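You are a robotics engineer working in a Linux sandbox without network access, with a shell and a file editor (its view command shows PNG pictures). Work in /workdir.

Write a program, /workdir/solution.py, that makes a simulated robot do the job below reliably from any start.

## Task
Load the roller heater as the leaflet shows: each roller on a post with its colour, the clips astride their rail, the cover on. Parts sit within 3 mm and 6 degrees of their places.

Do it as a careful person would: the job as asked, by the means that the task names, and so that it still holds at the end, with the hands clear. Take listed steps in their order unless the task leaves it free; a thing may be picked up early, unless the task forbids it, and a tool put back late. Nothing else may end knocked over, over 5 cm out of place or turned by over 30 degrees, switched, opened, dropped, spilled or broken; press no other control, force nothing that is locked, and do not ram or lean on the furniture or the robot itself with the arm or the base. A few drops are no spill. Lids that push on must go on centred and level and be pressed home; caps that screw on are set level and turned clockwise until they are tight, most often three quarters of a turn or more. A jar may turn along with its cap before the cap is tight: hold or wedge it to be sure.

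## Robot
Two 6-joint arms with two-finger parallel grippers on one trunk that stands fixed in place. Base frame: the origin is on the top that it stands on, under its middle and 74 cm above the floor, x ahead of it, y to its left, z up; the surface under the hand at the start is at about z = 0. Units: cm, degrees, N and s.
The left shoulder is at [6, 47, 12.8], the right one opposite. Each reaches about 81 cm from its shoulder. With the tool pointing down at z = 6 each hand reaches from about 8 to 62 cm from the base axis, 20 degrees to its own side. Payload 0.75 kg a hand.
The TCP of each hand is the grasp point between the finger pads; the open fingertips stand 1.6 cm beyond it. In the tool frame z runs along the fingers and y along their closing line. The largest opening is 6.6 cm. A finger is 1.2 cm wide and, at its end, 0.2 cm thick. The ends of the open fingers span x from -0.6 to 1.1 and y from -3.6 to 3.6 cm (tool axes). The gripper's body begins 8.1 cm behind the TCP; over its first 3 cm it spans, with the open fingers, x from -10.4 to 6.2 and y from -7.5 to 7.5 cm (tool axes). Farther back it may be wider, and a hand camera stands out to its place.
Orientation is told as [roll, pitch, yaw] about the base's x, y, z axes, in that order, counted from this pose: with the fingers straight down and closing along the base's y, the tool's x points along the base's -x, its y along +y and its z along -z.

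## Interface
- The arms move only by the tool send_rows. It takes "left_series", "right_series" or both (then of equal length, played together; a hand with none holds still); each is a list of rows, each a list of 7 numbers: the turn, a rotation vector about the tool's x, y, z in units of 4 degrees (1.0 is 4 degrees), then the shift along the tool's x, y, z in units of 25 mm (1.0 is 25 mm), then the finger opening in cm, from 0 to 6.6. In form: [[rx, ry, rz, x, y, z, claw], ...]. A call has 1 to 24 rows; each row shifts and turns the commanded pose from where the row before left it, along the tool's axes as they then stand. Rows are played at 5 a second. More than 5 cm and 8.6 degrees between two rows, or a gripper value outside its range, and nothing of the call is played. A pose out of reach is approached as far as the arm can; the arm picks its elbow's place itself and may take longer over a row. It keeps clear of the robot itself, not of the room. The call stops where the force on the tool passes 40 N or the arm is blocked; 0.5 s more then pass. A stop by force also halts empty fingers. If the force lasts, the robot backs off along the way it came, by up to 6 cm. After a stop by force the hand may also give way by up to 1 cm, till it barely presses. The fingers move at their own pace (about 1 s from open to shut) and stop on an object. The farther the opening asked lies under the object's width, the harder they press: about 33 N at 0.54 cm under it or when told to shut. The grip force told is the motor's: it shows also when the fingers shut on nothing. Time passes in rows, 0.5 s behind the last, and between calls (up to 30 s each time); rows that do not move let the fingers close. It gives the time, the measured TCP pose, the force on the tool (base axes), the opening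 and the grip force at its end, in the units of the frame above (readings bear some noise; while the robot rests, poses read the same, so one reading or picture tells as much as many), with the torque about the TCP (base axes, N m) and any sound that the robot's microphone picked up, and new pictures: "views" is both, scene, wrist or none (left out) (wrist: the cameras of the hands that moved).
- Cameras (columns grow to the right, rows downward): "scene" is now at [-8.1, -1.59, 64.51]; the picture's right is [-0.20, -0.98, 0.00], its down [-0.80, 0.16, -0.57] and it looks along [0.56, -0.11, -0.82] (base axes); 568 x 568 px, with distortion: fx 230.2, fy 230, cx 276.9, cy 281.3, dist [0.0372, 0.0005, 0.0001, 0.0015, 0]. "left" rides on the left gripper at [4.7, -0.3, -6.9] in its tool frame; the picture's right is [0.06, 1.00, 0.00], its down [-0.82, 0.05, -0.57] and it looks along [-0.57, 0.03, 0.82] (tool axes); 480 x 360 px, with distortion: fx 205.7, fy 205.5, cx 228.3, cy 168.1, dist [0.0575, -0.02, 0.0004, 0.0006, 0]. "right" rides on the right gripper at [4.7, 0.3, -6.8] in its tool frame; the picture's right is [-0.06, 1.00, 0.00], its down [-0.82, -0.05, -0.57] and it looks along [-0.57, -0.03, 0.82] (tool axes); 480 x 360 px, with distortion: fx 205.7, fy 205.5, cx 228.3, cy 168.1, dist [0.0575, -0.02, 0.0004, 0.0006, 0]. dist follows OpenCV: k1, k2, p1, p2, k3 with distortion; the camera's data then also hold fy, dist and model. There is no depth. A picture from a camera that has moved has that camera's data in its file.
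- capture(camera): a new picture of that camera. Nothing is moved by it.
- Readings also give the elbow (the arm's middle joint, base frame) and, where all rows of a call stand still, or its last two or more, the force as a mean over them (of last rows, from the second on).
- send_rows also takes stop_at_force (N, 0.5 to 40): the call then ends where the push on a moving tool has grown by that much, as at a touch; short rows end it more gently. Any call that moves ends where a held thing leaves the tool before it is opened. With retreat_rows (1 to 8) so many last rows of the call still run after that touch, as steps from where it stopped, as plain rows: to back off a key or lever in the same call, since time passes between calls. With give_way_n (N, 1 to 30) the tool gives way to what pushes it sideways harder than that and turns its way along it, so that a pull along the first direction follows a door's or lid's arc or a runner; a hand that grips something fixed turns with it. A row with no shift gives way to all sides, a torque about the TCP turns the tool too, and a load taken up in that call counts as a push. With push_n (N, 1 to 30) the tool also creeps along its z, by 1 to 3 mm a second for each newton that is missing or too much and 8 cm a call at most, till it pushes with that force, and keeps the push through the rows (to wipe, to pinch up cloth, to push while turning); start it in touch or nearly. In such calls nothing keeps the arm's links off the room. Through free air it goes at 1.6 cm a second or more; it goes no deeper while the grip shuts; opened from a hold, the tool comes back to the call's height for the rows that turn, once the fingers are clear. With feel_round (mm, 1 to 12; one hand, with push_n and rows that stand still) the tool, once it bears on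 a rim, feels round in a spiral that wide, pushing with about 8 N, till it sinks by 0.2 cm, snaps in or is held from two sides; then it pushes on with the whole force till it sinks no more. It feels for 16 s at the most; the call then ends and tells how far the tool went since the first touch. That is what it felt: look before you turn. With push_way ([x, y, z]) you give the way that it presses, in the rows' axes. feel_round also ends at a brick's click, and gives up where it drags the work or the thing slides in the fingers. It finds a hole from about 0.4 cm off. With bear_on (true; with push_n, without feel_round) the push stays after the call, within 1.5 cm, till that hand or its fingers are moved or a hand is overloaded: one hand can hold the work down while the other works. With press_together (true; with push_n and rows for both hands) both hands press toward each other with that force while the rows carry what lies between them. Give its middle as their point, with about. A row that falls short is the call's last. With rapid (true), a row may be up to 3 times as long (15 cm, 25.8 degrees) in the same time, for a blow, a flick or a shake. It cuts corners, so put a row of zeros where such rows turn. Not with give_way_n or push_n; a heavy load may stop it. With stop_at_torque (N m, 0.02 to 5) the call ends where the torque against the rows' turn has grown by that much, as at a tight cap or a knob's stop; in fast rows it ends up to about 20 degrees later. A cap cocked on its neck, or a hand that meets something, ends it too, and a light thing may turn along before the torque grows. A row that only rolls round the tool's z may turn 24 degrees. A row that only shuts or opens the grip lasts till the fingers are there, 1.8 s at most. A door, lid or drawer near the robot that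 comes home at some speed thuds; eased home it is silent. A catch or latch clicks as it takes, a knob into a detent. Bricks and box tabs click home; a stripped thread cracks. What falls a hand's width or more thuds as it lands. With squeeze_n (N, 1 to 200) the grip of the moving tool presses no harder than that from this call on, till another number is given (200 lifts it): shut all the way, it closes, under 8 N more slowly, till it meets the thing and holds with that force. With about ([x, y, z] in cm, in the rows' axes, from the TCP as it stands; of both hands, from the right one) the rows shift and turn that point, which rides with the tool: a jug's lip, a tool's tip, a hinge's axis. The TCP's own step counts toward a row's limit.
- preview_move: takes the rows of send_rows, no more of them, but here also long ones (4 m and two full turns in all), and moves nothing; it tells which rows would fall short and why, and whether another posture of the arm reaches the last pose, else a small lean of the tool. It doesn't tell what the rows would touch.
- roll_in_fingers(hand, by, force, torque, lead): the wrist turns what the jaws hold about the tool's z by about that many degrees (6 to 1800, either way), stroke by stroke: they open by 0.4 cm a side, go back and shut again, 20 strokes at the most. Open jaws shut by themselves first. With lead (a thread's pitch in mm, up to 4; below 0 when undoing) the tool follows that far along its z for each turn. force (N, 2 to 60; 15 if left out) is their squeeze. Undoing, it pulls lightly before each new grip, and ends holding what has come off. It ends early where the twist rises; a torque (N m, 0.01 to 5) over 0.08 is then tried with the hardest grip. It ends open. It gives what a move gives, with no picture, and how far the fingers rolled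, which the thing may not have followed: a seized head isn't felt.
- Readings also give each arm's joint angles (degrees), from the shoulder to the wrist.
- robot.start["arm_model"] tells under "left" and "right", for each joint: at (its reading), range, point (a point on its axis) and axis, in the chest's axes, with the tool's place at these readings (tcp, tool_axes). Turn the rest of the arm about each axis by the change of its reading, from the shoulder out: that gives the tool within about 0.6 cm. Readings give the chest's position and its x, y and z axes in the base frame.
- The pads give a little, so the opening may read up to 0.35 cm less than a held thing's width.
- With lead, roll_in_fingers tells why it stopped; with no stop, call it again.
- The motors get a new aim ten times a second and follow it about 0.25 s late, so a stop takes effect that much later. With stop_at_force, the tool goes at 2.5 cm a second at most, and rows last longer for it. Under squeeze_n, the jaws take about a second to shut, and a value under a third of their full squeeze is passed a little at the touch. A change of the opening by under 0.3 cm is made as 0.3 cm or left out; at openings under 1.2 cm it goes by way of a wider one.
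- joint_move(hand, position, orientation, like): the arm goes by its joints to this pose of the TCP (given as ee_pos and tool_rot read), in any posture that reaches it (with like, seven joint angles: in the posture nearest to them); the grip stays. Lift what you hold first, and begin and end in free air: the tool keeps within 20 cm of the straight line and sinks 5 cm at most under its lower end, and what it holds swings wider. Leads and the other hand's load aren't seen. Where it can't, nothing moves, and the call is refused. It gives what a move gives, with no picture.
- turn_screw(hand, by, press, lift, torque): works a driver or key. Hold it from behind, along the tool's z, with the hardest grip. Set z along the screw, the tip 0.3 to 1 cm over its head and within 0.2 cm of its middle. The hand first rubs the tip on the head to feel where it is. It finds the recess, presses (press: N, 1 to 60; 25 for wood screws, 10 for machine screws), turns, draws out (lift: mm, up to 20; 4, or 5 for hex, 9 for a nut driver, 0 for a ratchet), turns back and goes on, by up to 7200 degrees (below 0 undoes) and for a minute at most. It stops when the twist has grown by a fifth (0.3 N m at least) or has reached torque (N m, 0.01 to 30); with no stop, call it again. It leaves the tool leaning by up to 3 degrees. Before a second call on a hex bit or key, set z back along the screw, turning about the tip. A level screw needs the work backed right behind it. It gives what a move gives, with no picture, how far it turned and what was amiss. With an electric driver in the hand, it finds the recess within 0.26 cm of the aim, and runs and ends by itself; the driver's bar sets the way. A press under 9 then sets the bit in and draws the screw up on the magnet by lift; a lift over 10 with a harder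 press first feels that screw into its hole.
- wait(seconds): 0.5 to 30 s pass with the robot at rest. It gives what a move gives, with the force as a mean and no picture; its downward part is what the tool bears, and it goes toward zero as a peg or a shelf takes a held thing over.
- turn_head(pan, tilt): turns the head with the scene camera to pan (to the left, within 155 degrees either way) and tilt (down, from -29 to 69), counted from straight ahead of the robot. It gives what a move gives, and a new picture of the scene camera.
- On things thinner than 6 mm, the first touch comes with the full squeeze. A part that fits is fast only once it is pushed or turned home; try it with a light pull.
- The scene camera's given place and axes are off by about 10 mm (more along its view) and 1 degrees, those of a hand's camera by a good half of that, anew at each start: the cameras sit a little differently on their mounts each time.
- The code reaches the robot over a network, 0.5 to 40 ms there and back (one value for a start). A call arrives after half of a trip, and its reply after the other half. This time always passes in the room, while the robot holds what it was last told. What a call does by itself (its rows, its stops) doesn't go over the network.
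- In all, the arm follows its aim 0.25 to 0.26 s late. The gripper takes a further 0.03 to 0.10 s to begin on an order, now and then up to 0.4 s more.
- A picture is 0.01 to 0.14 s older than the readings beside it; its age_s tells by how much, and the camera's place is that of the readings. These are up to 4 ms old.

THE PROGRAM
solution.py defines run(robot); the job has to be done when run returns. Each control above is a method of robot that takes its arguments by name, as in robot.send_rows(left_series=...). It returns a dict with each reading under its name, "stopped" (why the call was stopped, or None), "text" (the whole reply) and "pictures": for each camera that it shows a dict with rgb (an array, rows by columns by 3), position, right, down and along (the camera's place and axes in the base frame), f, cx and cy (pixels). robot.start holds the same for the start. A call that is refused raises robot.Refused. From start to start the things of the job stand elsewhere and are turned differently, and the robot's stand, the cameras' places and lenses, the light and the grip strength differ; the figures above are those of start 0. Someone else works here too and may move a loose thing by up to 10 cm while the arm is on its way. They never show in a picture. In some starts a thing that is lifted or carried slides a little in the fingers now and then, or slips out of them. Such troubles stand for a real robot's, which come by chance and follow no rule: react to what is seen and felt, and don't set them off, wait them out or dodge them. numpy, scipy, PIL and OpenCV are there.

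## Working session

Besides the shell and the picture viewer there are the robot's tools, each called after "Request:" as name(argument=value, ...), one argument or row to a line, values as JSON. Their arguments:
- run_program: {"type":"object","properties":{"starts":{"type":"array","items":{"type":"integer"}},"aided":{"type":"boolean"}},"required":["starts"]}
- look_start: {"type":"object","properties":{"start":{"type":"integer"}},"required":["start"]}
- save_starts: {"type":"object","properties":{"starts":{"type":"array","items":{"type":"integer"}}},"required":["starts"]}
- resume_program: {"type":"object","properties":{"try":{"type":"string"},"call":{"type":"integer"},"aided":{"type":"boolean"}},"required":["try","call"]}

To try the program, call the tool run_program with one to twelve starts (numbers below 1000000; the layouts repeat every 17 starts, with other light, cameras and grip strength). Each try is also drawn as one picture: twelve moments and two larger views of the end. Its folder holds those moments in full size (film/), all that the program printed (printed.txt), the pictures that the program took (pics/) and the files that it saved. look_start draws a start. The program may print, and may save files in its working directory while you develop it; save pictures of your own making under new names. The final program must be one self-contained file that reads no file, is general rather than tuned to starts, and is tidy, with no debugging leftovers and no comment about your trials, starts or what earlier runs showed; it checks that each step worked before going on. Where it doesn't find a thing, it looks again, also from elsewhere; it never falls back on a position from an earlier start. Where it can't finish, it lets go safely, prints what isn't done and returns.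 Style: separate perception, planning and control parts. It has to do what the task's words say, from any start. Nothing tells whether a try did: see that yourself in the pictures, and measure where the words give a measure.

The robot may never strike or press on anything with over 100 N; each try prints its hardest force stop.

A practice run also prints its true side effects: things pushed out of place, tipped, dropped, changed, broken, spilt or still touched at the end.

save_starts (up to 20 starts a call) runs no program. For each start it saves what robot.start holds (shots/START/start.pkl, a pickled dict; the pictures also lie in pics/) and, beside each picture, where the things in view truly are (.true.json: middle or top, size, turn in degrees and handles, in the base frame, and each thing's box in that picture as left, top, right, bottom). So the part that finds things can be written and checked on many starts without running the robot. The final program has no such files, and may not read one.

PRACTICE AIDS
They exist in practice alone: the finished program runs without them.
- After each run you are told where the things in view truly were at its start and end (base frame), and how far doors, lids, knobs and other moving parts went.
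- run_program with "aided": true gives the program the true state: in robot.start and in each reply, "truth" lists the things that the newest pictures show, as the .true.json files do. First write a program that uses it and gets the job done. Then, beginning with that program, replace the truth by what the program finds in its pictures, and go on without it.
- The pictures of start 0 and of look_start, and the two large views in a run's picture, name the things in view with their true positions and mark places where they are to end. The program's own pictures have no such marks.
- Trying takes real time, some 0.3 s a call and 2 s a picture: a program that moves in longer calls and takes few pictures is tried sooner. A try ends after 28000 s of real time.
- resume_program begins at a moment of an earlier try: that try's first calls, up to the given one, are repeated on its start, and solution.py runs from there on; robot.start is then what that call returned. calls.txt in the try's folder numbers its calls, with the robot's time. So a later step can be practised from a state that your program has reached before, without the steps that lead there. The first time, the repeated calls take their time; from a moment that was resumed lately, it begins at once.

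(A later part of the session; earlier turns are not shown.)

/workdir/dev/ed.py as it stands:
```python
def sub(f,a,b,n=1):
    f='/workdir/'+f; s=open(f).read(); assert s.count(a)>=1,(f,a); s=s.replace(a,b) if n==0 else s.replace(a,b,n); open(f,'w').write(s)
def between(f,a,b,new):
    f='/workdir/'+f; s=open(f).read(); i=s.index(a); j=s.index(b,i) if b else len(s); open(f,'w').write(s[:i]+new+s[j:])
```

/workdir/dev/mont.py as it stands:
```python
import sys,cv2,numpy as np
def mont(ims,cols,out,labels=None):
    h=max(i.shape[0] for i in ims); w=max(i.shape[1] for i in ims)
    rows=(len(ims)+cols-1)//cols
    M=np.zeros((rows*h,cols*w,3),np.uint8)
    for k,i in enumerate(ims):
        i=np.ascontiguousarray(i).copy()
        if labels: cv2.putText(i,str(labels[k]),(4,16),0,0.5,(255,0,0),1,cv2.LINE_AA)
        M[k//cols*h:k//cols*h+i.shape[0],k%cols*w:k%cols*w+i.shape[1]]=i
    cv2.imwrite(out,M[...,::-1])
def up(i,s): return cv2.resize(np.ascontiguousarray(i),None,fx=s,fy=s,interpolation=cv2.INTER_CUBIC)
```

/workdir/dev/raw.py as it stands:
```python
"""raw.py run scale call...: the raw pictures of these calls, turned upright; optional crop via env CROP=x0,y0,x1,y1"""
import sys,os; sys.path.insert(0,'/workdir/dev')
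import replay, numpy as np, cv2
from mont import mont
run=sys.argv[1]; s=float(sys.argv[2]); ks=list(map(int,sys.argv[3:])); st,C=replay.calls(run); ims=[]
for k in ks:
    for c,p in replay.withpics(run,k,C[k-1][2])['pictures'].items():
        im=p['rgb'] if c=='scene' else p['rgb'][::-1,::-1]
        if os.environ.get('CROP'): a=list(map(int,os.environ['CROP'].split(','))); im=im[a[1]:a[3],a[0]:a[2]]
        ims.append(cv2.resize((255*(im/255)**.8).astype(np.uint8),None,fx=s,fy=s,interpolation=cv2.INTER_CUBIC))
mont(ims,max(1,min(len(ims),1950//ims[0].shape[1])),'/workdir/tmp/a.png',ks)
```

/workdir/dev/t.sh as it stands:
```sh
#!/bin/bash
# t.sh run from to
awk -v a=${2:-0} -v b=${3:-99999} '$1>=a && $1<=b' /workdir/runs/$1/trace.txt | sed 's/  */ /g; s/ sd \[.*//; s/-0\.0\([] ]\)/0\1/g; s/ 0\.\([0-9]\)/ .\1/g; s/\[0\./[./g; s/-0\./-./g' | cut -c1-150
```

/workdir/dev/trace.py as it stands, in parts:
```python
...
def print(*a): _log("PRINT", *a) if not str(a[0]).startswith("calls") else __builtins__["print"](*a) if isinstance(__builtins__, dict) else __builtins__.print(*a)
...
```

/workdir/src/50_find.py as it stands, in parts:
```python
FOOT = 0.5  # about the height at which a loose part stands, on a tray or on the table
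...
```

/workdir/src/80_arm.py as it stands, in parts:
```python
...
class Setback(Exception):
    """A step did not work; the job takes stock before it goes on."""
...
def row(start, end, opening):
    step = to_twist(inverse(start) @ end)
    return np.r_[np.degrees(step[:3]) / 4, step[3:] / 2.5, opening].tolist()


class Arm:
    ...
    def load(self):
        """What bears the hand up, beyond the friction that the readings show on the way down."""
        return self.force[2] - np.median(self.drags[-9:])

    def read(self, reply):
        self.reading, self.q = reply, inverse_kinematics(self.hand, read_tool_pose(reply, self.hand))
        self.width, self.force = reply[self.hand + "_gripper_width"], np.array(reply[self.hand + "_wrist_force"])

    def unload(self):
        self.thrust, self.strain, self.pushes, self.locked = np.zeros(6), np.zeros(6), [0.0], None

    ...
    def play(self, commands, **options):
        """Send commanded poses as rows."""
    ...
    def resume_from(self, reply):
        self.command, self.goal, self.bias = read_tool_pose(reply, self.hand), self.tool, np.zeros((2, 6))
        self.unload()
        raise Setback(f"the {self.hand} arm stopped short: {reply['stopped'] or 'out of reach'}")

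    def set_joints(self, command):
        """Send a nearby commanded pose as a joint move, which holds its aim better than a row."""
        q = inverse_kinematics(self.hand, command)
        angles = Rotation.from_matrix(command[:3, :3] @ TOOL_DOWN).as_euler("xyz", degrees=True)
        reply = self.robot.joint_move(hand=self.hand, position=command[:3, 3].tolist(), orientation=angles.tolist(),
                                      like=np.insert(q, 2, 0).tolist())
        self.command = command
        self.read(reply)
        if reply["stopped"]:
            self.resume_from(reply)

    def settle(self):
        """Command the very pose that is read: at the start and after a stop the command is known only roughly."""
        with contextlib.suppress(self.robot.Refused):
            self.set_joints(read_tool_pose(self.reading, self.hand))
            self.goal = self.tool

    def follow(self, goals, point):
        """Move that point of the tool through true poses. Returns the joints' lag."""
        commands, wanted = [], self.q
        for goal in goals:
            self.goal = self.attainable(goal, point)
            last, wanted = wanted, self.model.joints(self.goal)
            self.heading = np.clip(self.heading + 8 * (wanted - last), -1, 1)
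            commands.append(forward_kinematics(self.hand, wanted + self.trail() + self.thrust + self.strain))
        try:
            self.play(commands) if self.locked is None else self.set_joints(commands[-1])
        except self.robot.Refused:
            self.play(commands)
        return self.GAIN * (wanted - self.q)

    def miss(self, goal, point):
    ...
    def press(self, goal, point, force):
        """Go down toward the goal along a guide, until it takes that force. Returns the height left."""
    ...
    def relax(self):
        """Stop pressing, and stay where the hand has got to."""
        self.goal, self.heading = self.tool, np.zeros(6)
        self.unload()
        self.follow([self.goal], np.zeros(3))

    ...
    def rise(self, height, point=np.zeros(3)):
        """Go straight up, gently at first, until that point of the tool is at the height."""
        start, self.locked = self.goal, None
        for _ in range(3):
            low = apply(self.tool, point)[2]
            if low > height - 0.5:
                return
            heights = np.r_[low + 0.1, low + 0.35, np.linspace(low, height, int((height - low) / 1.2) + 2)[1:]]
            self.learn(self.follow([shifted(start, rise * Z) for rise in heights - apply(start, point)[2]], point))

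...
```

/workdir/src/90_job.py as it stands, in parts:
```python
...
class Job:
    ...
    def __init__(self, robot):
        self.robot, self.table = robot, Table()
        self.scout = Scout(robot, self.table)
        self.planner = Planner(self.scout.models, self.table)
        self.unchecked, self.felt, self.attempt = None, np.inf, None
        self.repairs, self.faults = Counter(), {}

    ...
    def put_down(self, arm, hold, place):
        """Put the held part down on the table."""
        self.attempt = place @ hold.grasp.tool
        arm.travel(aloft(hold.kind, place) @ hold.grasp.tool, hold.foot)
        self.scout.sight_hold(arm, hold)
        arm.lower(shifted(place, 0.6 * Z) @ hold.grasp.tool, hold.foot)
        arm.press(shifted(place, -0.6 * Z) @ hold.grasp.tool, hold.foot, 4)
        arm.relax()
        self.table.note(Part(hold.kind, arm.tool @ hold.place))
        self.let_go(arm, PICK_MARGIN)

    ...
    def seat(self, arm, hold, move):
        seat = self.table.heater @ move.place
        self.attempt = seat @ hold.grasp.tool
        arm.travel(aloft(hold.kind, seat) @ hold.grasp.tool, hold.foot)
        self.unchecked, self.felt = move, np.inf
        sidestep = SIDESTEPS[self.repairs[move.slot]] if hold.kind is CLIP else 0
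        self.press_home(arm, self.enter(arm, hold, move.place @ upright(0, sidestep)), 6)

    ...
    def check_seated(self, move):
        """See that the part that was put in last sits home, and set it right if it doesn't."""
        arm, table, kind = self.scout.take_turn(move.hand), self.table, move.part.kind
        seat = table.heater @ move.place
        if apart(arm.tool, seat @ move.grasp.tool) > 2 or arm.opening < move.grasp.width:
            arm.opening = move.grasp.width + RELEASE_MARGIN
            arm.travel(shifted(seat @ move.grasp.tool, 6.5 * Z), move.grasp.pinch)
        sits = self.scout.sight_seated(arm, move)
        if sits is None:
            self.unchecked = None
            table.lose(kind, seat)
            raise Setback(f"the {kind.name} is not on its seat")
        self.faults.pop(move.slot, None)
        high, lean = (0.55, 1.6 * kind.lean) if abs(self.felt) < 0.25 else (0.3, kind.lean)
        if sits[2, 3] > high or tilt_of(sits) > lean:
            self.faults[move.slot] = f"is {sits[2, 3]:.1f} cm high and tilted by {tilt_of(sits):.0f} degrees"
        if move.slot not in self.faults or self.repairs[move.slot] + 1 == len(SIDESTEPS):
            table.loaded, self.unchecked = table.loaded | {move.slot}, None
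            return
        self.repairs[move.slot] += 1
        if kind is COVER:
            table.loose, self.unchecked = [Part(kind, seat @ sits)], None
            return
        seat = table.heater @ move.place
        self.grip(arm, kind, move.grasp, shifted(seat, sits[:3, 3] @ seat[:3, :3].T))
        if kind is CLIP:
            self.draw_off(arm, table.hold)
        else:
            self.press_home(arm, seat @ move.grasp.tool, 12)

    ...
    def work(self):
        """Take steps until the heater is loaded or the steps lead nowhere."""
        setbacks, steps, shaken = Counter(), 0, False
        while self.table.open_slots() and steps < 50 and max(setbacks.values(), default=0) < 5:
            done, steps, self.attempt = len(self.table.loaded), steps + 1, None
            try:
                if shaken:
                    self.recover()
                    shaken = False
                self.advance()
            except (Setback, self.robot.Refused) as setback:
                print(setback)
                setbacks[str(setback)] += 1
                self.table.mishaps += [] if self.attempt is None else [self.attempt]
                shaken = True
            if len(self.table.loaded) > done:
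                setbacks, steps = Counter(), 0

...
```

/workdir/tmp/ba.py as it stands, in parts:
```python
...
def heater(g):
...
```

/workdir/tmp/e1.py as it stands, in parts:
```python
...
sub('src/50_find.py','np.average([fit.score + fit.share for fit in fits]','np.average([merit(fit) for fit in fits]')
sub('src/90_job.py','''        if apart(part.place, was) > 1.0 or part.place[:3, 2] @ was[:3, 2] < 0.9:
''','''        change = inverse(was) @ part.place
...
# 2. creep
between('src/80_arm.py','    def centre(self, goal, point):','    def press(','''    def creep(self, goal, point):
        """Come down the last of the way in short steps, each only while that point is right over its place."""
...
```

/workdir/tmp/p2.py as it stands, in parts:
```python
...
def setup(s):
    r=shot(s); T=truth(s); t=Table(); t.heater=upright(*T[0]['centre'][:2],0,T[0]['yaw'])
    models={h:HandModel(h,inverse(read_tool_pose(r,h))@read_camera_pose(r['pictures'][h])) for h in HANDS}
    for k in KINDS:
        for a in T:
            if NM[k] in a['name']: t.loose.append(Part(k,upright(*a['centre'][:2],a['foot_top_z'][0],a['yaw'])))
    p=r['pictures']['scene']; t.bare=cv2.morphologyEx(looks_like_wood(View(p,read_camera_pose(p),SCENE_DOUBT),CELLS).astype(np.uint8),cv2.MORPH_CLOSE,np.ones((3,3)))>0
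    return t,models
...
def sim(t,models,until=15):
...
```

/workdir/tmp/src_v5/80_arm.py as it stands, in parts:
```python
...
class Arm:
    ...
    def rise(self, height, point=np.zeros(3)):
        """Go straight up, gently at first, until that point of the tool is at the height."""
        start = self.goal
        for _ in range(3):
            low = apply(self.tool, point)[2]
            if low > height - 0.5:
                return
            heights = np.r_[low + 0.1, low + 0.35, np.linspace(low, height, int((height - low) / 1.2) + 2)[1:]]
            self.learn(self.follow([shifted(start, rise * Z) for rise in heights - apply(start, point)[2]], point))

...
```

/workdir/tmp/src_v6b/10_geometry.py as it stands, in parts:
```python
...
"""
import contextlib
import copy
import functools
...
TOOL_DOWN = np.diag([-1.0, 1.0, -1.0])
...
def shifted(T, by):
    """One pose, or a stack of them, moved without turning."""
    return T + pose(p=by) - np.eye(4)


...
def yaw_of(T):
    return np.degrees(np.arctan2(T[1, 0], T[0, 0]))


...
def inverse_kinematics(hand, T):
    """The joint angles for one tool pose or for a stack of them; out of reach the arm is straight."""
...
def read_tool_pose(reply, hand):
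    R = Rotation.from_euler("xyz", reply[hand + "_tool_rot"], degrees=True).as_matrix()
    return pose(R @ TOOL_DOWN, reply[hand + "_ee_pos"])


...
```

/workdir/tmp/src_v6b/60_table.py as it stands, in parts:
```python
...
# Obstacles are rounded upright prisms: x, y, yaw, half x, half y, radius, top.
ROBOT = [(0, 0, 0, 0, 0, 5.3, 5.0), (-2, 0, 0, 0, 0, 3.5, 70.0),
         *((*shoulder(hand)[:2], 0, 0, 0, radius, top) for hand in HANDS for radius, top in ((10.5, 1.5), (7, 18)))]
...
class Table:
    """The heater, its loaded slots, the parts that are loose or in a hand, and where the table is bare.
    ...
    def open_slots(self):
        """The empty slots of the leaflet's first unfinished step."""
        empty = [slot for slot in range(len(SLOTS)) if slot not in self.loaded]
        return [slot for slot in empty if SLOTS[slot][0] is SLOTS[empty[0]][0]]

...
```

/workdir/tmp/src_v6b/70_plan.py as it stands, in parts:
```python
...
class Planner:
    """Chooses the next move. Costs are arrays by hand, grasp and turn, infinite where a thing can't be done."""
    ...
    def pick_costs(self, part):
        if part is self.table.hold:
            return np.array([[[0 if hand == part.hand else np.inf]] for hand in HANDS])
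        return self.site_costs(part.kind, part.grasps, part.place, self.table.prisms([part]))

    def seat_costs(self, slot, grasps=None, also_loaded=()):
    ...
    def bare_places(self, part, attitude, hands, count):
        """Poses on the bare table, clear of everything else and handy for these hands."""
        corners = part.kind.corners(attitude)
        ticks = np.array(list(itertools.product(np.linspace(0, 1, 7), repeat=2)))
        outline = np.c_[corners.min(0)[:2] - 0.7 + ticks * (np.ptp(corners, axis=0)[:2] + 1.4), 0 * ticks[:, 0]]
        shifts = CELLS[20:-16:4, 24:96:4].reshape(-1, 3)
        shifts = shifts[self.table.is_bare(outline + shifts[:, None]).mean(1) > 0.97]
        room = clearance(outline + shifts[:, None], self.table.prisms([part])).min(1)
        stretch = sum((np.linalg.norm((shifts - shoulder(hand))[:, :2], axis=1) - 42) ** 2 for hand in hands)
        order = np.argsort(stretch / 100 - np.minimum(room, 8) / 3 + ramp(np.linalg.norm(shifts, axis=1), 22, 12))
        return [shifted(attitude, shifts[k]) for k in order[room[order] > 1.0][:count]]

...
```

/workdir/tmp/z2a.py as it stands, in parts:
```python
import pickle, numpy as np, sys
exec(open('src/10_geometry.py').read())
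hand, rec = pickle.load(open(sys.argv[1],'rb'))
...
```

```bash
cd /workdir && python3 - <<'EOF'
import pickle
st,calls=pickle.load(open('runs/032_start61/calls.pkl','rb'))
for k in (260,289): print(k+1, calls[k][2]['text'][:900]); print()
EOF
dev/t.sh 032_start61 281 303
```

```text
261 time_s: 789.5
left_ee_pos: [23.76, 44.82, 26.17]
left_tool_rot: [-0.9, -0.2, 0.1]
left_wrist_force: [1.8, 0.4, 1.2]
left_ft_torque: [-0.01, -0.02, -0.03]
left_gripper_width: 3.42
left_grasp_force: 0.1
left_joint angles: [6.1, -33.9, 0.0, 114.1, 0.9, 99.5, 6.3]
left_elbow: [-5.7, 48.2, 41.01]
right_ee_pos: [18.94, -43.9, 3.41]
right_tool_rot: [-2.9, 16.0, -9.8]
right_wrist_force: [-0.4, 0.3, 6.4]
right_ft_torque: [-0.12, 0.35, 0.04]
right_gripper_width: 4.13
right_grasp_force: 0.0
right_joint angles: [9.7, -16.8, 0.0, 150.3, 2.9, 62.6, 17.4]
right_elbow: [3.08, -47.49, 43.2]
right hand out of reach, approached as far as the arm can: row 1 (row 1: the arm would meet the robot's body; short by 0.4 cm and 0.0 degrees)
right joints allow a turn about the tool's z of: [0.0, -30.0]
chest position: [0.01, 0.01, 12.81]
chest axes: [[1.0, 0.0, 0.0], [0.0, 1.0, 0.0], [0.0, 0.0, 1.0]]
head pan, tilt

290 time_s: 827.6
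left_ee_pos: [23.74, 44.82, 26.2]
left_tool_rot: [-0.9, -0.4, 0.1]
left_wrist_force: [0.5, 0.1, -0.5]
left_ft_torque: [-0.05, -0.02, -0.03]
left_gripper_width: 3.42
left_grasp_force: 0.0
left_joint angles: [6.1, -34.0, 0.0, 114.1, 0.9, 99.5, 6.3]
left_elbow: [-5.8, 48.31, 41.0]
right_ee_pos: [11.76, 2.03, 3.0]
right_tool_rot: [-2.5, 19.0, 133.2]
right_wrist_force: [0.6, 4.0, 4.8]
right_ft_torque: [-0.31, -0.06, -0.04]
right_gripper_width: 2.34
right_grasp_force: 25.3
right_joint angles: [89.2, 42.4, 0.0, 65.3, -15.0, 84.7, -41.4]
right_elbow: [6.27, -22.4, 31.0]
right hand out of reach, approached as far as the arm can: row 1 (row 1: the arm would meet the robot's body; short by 0.8 cm and 1.0 degrees)
right joints allow a turn about the tool's z of: [0.0, -40.0]
chest position: [0.01, 0.01, 12.81]
chest axes: [[1.0, 0.0, 0.0], [0.0, 1.0, 0.0], [0.0, 0.0, 1.0]]
head pan, ti

 281 go r [11.98 1.97 13.72] miss [-.6 -.2 .3] [.02 .03 -.22] b0.0 F [-1 -24 -8] w 2.34
 282 held clip 51/65 s0.96 at [11.86 2.08 13.96] yaw 134.8 tilt 2.7 d [.6 -2.1 .1][.14 .04 .17]
 283 go r [12.33 1.90 6.63] miss [-.4 -.1 -.1] [-.33 .10 .26] b0.3 F [0 2 3] w 2.34
 284 go r [12.15 1.76 3.45] miss [.2 .2 .2] [-.15 .24 .14] b0.8 F [1 4 6] w 2.34
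 285 go r [11.98 2.05 2.01] miss [.4 .2 -.2] [.02 -.05 .15] b1.0 F [0 0 4] w 2.34
 286 go r [11.94 2.22 1.42] miss [-.1 -.3 .1] [.06 -.22 -.11] b0.6 F [-1 2 5] w 2.34
 287 go r [12.05 2.13 .83] miss [-.1 .0 .1] [-.05 -.13 -.11] b0.2 F [-0 4 4] w 2.34
 288 go r [12.00 2.15 .65] miss [-.3 .0 .1] [.00 -.15 -.05] b0.1 F [1 9 4] w 2.34
 289 go r [11.89 2.07 .08] miss [-.4 .0 .1] [.11 -.07 -.13] b0.1 F [0 4 4] w 2.34
 290 SETBACK the right arm stopped short: out of reach
 290 PRINT the right arm stopped short: out of reach
 290 RECOVER
 291 fingers .0 -> 2.34
 292 go r [11.65 2.36 14.13] miss [-1.0 -.2 -.3] [.24 -.31 -.62] b0.0 F [-0 -24 -8] w 2.34
 293 PLAN ('right', 'clip', 'held', 'grasp', 0, 'pitch 17', 'slot', None, '[12.0 2.0 .0]', 'tilt 0', 'cost 9.6')
 293 PUT_DOWN
 294 go r [12.06 2.02 13.83] miss [-.4 -.2 .4] [-.06 -.02 -.33] b0.0 F [-1 -14 -3] w 2.34
 295 held clip 52/61 s0.94 at [12.01 2.14 13.90] yaw -135.9 tilt 1.6 d [-.9 -.8 -.7][.03 -.04 .05]
 296 go r [11.97 2.24 7.07] miss [-.5 -.2 .0] [.03 -.24 -.21] b0.1 F [0 3 5] w 2.34
 297 go r [11.99 2.17 3.90] miss [-.1 .2 -.2] [.01 -.17 -.11] b0.1 F [1 4 5] w 2.34
 298 go r [11.97 2.05 2.44] miss [-.3 .1 -.2] [.03 -.05 -.08] b0.0 F [-1 3 6] w 2.34
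 299 go r [11.98 1.96 1.64] miss [.1 .0 -.2] [.02 .04 .07] b0.2 F [1 3 5] w 2.34
 300 go r [11.98 1.88 .85] miss [.1 .1 .0] [.02 .12 .08] b0.2 F [0 3 5] w 2.34
 301 go r [11.98 1.85 .54] miss [.2 .0 .3] [.02 .15 .06] b0.2 F [-0 0 3] w 2.34
 302 go r [11.99 2.04 -.06] miss [-.1 -.3 -.1] [.01 -.04 -.10] b0.2 F [-1 4 4] w 2.34
 303 go r [12.11 2.25 -.11] miss [-.8 .1 .1] [-.11 -.25 -.49] b0.2 P0.9 F [1 3 11] w 2.34
 303 pressed to 4 N, left .49 miss [-.11 -.25] push 5 max 5
```

```bash
cd /workdir && cat tmp/p2.py; python3 dev/raw.py 032_start61 2 282 295 2>&1 | tail -2
```

```text
import sys; sys.path.insert(0,'dev')
from load import *
NM=dict(zip(KINDS,('large','medium','small','clip','cover')))
def setup(s):
    r=shot(s); T=truth(s); t=Table(); t.heater=upright(*T[0]['centre'][:2],0,T[0]['yaw'])
    models={h:HandModel(h,inverse(read_tool_pose(r,h))@read_camera_pose(r['pictures'][h])) for h in HANDS}
    for k in KINDS:
        for a in T:
            if NM[k] in a['name']: t.loose.append(Part(k,upright(*a['centre'][:2],a['foot_top_z'][0],a['yaw'])))
    p=r['pictures']['scene']; t.bare=cv2.morphologyEx(looks_like_wood(View(p,read_camera_pose(p),SCENE_DOUBT),CELLS).astype(np.uint8),cv2.MORPH_CLOSE,np.ones((3,3)))>0
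    return t,models
def lean(model,kind,place,g):
    T=aloft(kind,place); tool=T@g.tool; L=within_reach(model,tool,T[:3,3]); return kind.span(L@inverse(g.tool))[0]
def sim(t,models,until=15):
    P=Planner(models,t); out=[]; n=0
    while len(t.loaded)<until:
        m=P.next_move(); n+=1
        if m is None or n>60: out.append('STUCK %s'%t.open_slots()); break
        k=m.part.kind
        if not t.hold:
            t.loose.remove(m.part); t.hold=Hold(k,m.hand,m.grasp,m.part.place@m.pick_turn); low=lean(models[m.hand],k,t.hold.origin,m.grasp); pc=m.cost; continue
        pl=m.place if m.slot is None else t.heater@m.place; low=min(low,lean(models[m.hand],k,pl,m.grasp))
        out.append('%s%s:%.0f%s/%.1f%s'%(m.hand[0],m.slot if m.slot is not None else '(%d,%d,t%.0f)'%(*m.place[:2,3],tilt_of(m.place)),180-tilt_of(m.grasp.tool),'m'*m.grasp.makeshift,pc,' LOW%.1f'%low if low<12.3 else ''))
        t.hold=None
        if m.slot is None: t.loose.append(Part(k,m.place))
        else: t.loaded|={m.slot}
    return out
if __name__=='__main__':
  for s in map(int,sys.argv[1:]):
    t,models=setup(s); t0=time.time(); n=len(t.loose); out=sim(t,models)
    print(s,n,'%.0fs'%(time.time()-t0),' '.join(out),flush=True)
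```

```bash
cd /workdir && cat > tmp/e2.py <<'EOF'
import sys; sys.path.insert(0,'dev')
from ed import *
sub('src/60_table.py','(-2, 0, 0, 0, 0, 3.5, 70.0)','(-2, 0, 0, 0, 0, 4.5, 70.0)')
sub('src/70_plan.py','CELLS[20:-16:4, 24:96:4]','CELLS[20:-16:4, 28:96:4]')
EOF
python3 tmp/e2.py; (OMP_NUM_THREADS=1 python3 tmp/p2.py 0 1 2 3 4 5 6 7 8 > tmp/p2a.txt & OMP_NUM_THREADS=1 python3 tmp/p2.py 9 10 11 12 13 14 15 16 > tmp/p2b.txt; wait); cat tmp/p2a.txt tmp/p2b.txt
```

```text
0 15 21s r0:16/1.2 l1:24/2.3 l2:16/1.0 l3:8/0.6 r6:24/1.5 l(14,8,t0):0/6.1 r5:16/1.3 l(14,8,t0):16/6.7 r4:8/1.2 l7:24/1.9 l8:16/1.4 l9:8/0.6 r10:0/2.9 r11:8/2.4 r12:0/1.0 r13:8/2.0 r14:0/1.3
1 15 9s l0:24/2.8 l2:16/1.1 l1:24/3.0 l3:16/1.4 l4:16/1.1 l6:8/0.6 l5:8/1.6 l8:0/0.4 l7:0/1.3 l9:0/0.6 r(20,4,t0):0/11.3 l10:16/5.4 r11:8/2.2 r12:8/1.7 r13:16/2.0 r14:0/1.4
2 15 8s l3:24/1.4 l2:24/1.8 l1:24/1.9 l0:24/2.4 l4:8/0.8 l6:8/0.6 l5:0/1.6 l9:8/0.7 l8:16/1.1 l7:8/1.6 r10:0/2.7 r11:8/2.3 r12:0/1.2 r13:8/2.1 r14:0/1.2
3 15 17s l(14,12,t0):0/6.4 r0:16/1.3 l1:24/1.9 l2:16/1.1 l3:8/0.8 l4:16/1.9 l6:8/0.6 l5:16/1.5 l8:0/0.4 l7:0/1.2 l9:16/1.0 r10:0/2.7 r11:8/2.4 r12:0/1.1 r13:8/1.8 r14:0/1.4
4 15 7s l0:0/0.7 l2:0/0.4 l1:0/0.9 l3:16/1.2 l4:8/0.8 l6:8/0.6 l5:8/1.7 l9:24/1.4 l8:16/1.0 l7:24/2.7 r13:8/1.7 r12:8/1.0 r11:0/1.9 r10:0/3.8 r14:0/1.4
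5 15 7s l0:24/5.1 l2:8/0.7 l1:16/1.7 l3:8/0.7 l4:24/2.2 l6:8/0.7 l5:16/1.4 l8:0/0.4 l7:0/1.2 l9:16/1.5 r10:16/4.3 r11:16/2.5 r12:0/1.2 r13:16/3.5 r14:16/2.2
6 15 8s l0:24/1.9 l2:8/0.4 l1:16/1.4 l3:16/1.1 l4:8/0.9 l6:0/0.5 l5:8/1.3 l8:0/0.4 l7:0/1.2 l9:8/0.8 r10:0/2.9 r11:8/2.4 r12:0/1.1 r13:0/4.0 r14:8/1.6
7 15 7s l0:0/0.6 l2:8/0.4 l1:0/0.9 l3:16/0.8 l4:0/0.9 l6:0/0.7 l5:16/1.5 l8:8/0.6 l7:0/1.2 l9:16/0.8 r13:0/1.0 r12:0/1.0 r11:0/2.0 r10:8/2.9 r14:8/1.3
8 15 7s l1:0/0.4 l0:0/0.9 l3:8/0.4 l2:0/1.0 l6:16/1.0 l5:16/1.7 l4:24/2.1 l9:24/1.7 l8:24/1.6 l7:24/6.0 r13:24/3.7 r12:16/1.9 r11:8/3.4 r10:8/3.4 r14:0/1.3
9 15 28s r1:8/0.6 l0:24/1.9 l3:24/1.3 l2:24/2.7 r4:0/0.8 l(26,0,t0):0/5.6 r6:0/0.6 l(26,0,t0):8/6.2 r5:0/1.1 r8:16/0.9 l(26,0,t0):0/6.3 r7:0/1.3 l(26,0,t0):8/5.7 r9:0/0.6 r13:0/1.1 r12:0/1.2 r10:16/5.6 r11:0/28.4 r14:0/1.4
10 15 9s l0:0/0.7 l2:0/0.4 l1:0/0.9 l3:0/0.6 l4:0/0.7 l6:8/0.6 l5:0/1.3 l9:16/0.9 l8:16/0.8 l7:16/3.1 r12:16/2.5 r11:8/3.7 r10:8/3.2 r(14,-12,t0):15m/9.7 l13:16/1.9 r14:24/2.6
11 15 43s l(14,-2,t0):0/5.4 l0:8/0.7 l(14,-2,t0):0/5.4 r2:0/0.4 l1:16/1.4 l(14,-2,t0):0/5.5 r3:0/0.4 l4:0/0.9 l6:16/1.3 l5:8/1.3 l7:24/2.0 l(14,4,t0):8/5.5 r9:0/0.4 l(14,4,t0):16/6.9 r8:0/0.8 r13:0/0.9 r12:0/0.9 r11:0/2.4 r10:24/6.5 r14:0/1.3
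12 15 31s r3:24/3.9 l2:24/3.9 l1:24/1.5 l0:16/1.4 r4:24/3.8 l(14,2,t0):0/5.6 r6:0/0.5 l(14,2,t0):0/6.2 r5:0/1.2 r8:24/1.5 l(14,2,t0):0/6.4 r7:0/1.4 l(14,6,t0):16/8.6 r9:8/0.6 r13:0/0.9 r12:0/1.0 r11:0/2.9 r(14,0,t0):15m/10.6 r10:8/2.7 r14:0/1.4
13 15 8s l0:24/5.2 l2:8/0.7 l1:16/1.7 l3:0/0.4 l4:24/2.2 l6:8/0.7 l5:16/2.2 l8:0/0.4 l7:0/1.1 l9:8/0.8 r10:16/5.2 r11:16/2.5 r12:8/1.4 r(14,-10,t0):15m/8.9 r13:8/1.1 r14:16/4.8
14 15 7s l0:0/0.7 l2:8/0.5 l1:0/0.9 l3:16/0.9 l6:16/0.9 l5:16/1.3 l4:16/1.5 l9:24/2.7 l8:24/1.5 l7:24/2.9 r13:24/3.7 r12:16/2.2 r11:8/3.4 r10:24/8.8 r14:16/1.4
15 15 7s l0:0/0.6 l2:8/0.5 l1:0/0.9 l3:16/0.9 l4:0/0.9 l6:0/0.7 l5:16/1.6 l8:8/0.7 l7:0/1.2 l9:16/0.8 r13:0/1.0 r12:0/1.0 r11:0/2.2 r10:8/2.9 r14:8/1.3
16 15 8s r3:24/4.0 l2:24/2.0 l1:16/1.1 l0:8/0.9 l4:0/0.8 l6:16/1.1 l5:8/1.3 r9:24/3.4 l8:24/2.4 l7:24/2.4 r13:0/1.0 r12:8/1.3 r11:8/4.0 r(44,-22,t0):5m/10.5 r10:8/2.8 r14:0/1.3
```

View /workdir/tmp/a.png

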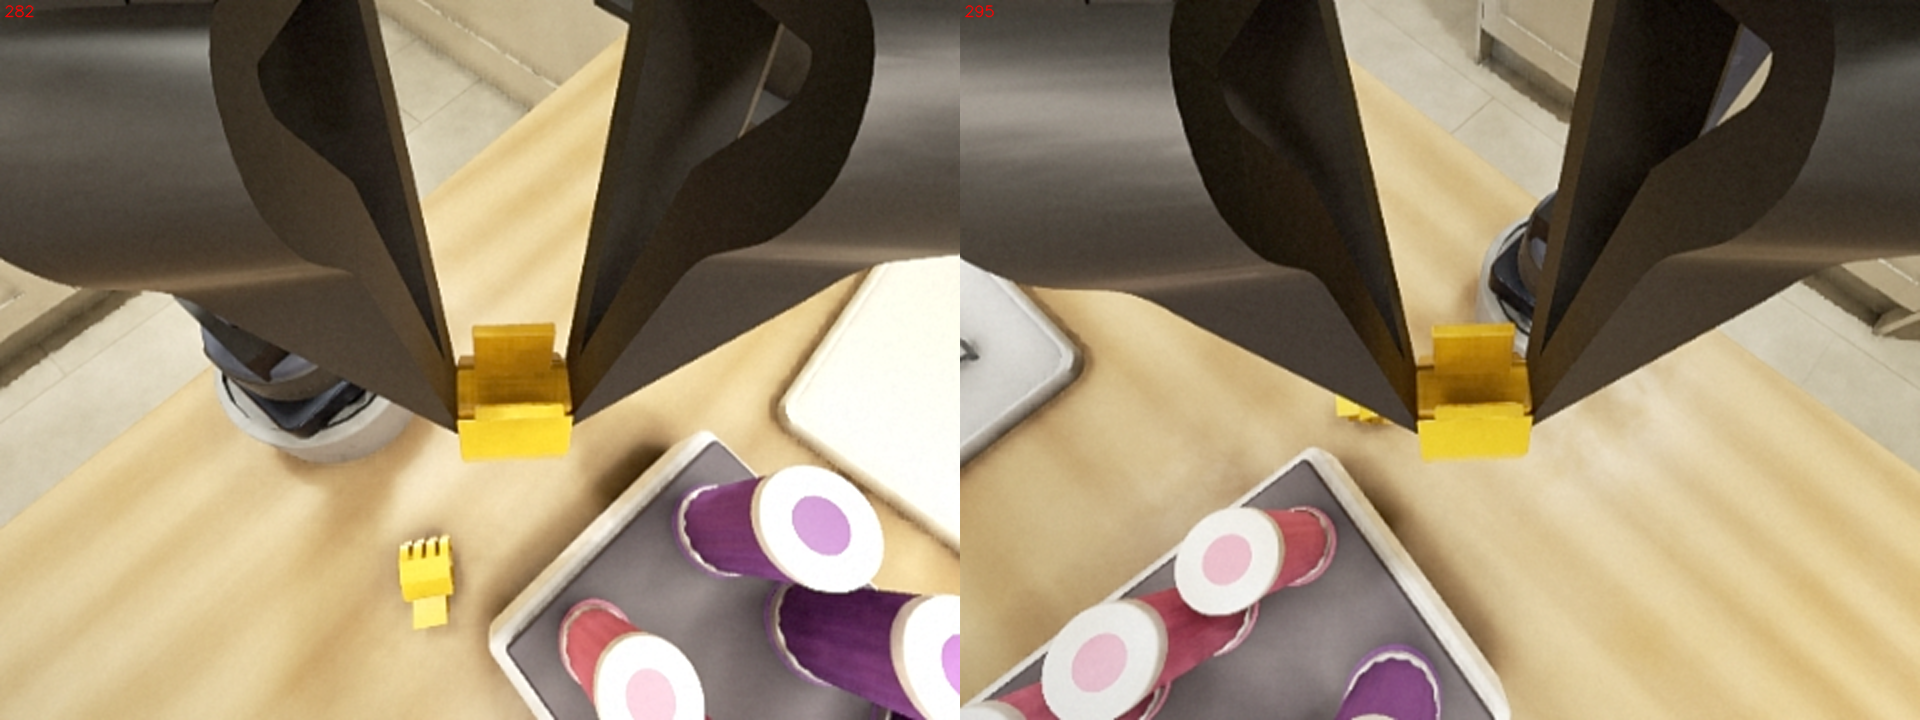

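```bash
cd /workdir && cat > tmp/p3.py <<'EOF'
import sys; sys.path.insert(0,'dev'); sys.path.insert(0,'tmp')
from p2 import *
import p2
t,models=setup(9); print(t.heater[:2,3],yaw_of(t.heater)); print(sim(t,models,10))
P=Planner(models,t)
for p in t.loose:
    c=P.pick_costs(p); print(p.kind.name,p.middle.round(1),round(yaw_of(p.place)),c[:,:4].min(2).round(1).tolist(),c[:,4:].min((1,2),initial=99).round(1))
for s in range(10,14): print(s,t.seat(s)[:2,3].round(1),P.seat_costs(s)[:,:4].round(1).tolist())
print(sim(t,models,13))
for p in t.loose:
    c=P.pick_costs(p); print(p.kind.name,p.middle.round(1),round(yaw_of(p.place)),c[:,:4].min(2).round(1).tolist(),c[:,4:].min((1,2),initial=99).round(1))
for s in t.open_slots(): print(s,t.seat(s)[:2,3].round(1),P.seat_costs(s)[:,:4].round(1).tolist())
EOF
python3 tmp/p3.py
```

```text
[ 24.3 -14.8] 9.0
['r1:8/0.6', 'l0:24/1.9', 'l3:24/1.3', 'l2:24/2.7', 'r4:0/0.8', 'l(26,0,t0):0/5.6', 'r6:0/0.6', 'l(26,0,t0):8/6.2', 'r5:0/1.1', 'r8:16/0.9', 'l(26,0,t0):0/6.3', 'r7:0/1.3', 'l(26,0,t0):8/5.7', 'r9:0/0.6']
clip [ 24.1 -31.8   2.5] -125 [[inf, inf, inf, inf], [0.2, 0.4, 0.8, 1.2]] [99.   1.1]
clip [ 32.  -37.5   2.5] -153 [[inf, inf, inf, inf], [inf, 3.5, 2.6, 2.4]] [99.   1.6]
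clip [ 19.2 -54.2   1.9] -88 [[inf, inf, inf, inf], [25.8, inf, inf, inf]] [99.  26.4]
clip [ 24.9 -41.9   2.5] -11 [[inf, inf, inf, inf], [0.2, 0.3, 0.6, 0.9]] [99.   1.1]
cover [ 43.4 -42.5   9.7] -90 [[inf, inf, inf, inf], [0.3, 0.4, 0.6, 0.9]] [99. 99.]
10 [ 35.3 -17.6] [[[inf, inf], [inf, inf], [inf, inf], [inf, inf]], [[3.1, 3.2], [2.6, 3.4], [3.0, 4.4], [4.3, 5.9]]]
11 [ 34.8 -14.7] [[[inf, inf], [inf, inf], [inf, inf], [inf, inf]], [[1.8, 3.6], [3.0, 2.8], [4.4, 2.9], [5.8, 3.3]]]
12 [ 34.3 -11.7] [[[inf, inf], [inf, inf], [inf, inf], [inf, inf]], [[1.0, 1.4], [1.0, 1.9], [1.6, 2.5], [2.7, 3.3]]]
13 [33.9 -8.7] [[[inf, inf], [inf, inf], [inf, inf], [inf, 2.5]], [[0.9, 1.6], [1.0, 1.6], [1.7, 2.1], [3.0, 3.5]]]
['r13:0/1.1', 'r12:0/1.2', 'r10:16/5.6']
clip [ 19.2 -54.2   1.9] -88 [[inf, inf, inf, inf], [25.8, inf, inf, inf]] [99.  26.4]
cover [ 43.4 -42.5   9.7] -90 [[inf, inf, inf, inf], [0.3, 0.4, 0.6, 0.9]] [99. 99.]
11 [ 34.8 -14.7] [[[inf, inf], [inf, inf], [inf, inf], [inf, inf]], [[2.5, 4.3], [3.7, 3.5], [5.1, 3.6], [6.5, 4.0]]]
```

View /workdir/shots/9/pics/000_scene.png

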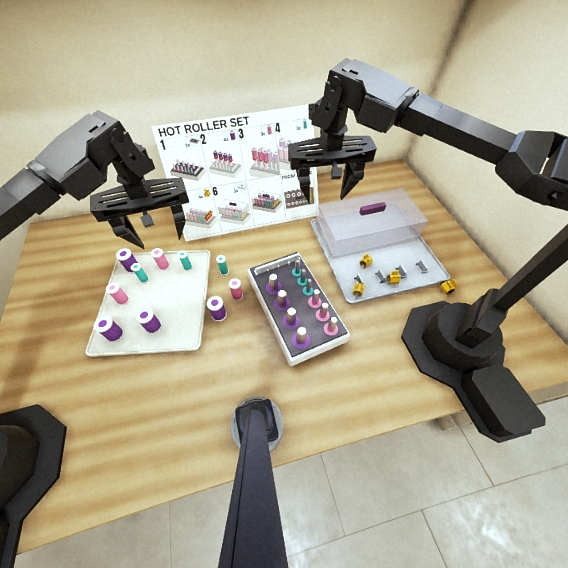

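```bash
cd /workdir && cat > tmp/e3.py <<'EOF'
import sys; sys.path.insert(0,'dev')
from ed import *
between('src/80_arm.py','    def set_joints(self, command):','    def follow(','''    def set_joints(self, command):
        """Send a nearby commanded pose as a joint move, which holds its aim better than a row. Tells if it went."""
        angles = Rotation.from_matrix(command[:3, :3] @ TOOL_DOWN).as_euler("xyz", degrees=True)
        like = np.insert(inverse_kinematics(self.hand, command), 2, 0)
        try:
            reply = self.robot.joint_move(hand=self.hand, position=command[:3, 3].tolist(),
                                          orientation=angles.tolist(), like=like.tolist())
        except self.robot.Refused:
            return False
        self.command = command
        self.read(reply)
        if reply["stopped"]:
            self.resume_from(reply)
        return True

    def settle(self):
        """Command the very pose that is read: at the start and after a stop the command is known only roughly."""
        if self.set_joints(read_tool_pose(self.reading, self.hand)):
            self.goal = self.tool

''')
sub('src/80_arm.py','''        try:
            self.play(commands) if self.locked is None else self.set_joints(commands[-1])
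        except self.robot.Refused:
            self.play(commands)
''','''        if self.locked is None or not self.set_joints(commands[-1]):
            self.play(commands)
''')
sub('src/10_geometry.py','import contextlib\n','')
sub('src/80_arm.py','''        start, self.locked = self.goal, None
''','''        start = self.goal
        self.unload()
''')
sub('src/90_job.py','''        arm.press(shifted(place, -0.6 * Z) @ hold.grasp.tool, hold.foot, 4)
        arm.relax()
''','''        height = arm.press(shifted(place, -0.6 * Z) @ hold.grasp.tool, hold.foot, 4) - 0.6
        arm.relax()
        if height > FOOT + 0.7:
            raise Setback(f"something is in the way where the {hold.kind.name} is to be put down")
''')
sub('src/90_job.py','else (0.3, kind.lean)','else (0.4, kind.lean)')
sub('src/90_job.py','except (Setback, self.robot.Refused) as setback:','except self.troubles as setback:',0)
sub('src/90_job.py','''        self.robot, self.table = robot, Table()
''','''        self.table, self.troubles = Table(), (Setback, robot.Refused, ValueError)
''')
EOF
python3 tmp/e3.py && grep -n "contextlib\|self.robot" src/90_job.py src/80_arm.py; dev/build.sh; cp -r src tmp/src_v7
```

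```text
src/90_job.py:10:        self.robot, self.table, self.out = robot, table, set(HANDS)
src/90_job.py:49:            picture = self.robot.turn_head(pan=pan, tilt=tilt)["pictures"]["scene"]
src/90_job.py:76:            if not arm.model.fit_mount(self.robot.start["pictures"][hand], self.robot.start[hand + "_gripper_width"]):
src/80_arm.py:38:        self.robot, self.hand, self.opening = robot, hand, FULLY_OPEN
src/80_arm.py:99:            reply = self.robot.send_rows(**{self.hand + "_series": rows}, **options)
src/80_arm.py:119:            reply = self.robot.joint_move(hand=self.hand, position=command[:3, 3].tolist(),
src/80_arm.py:121:        except self.robot.Refused:
2186 solution.py
```

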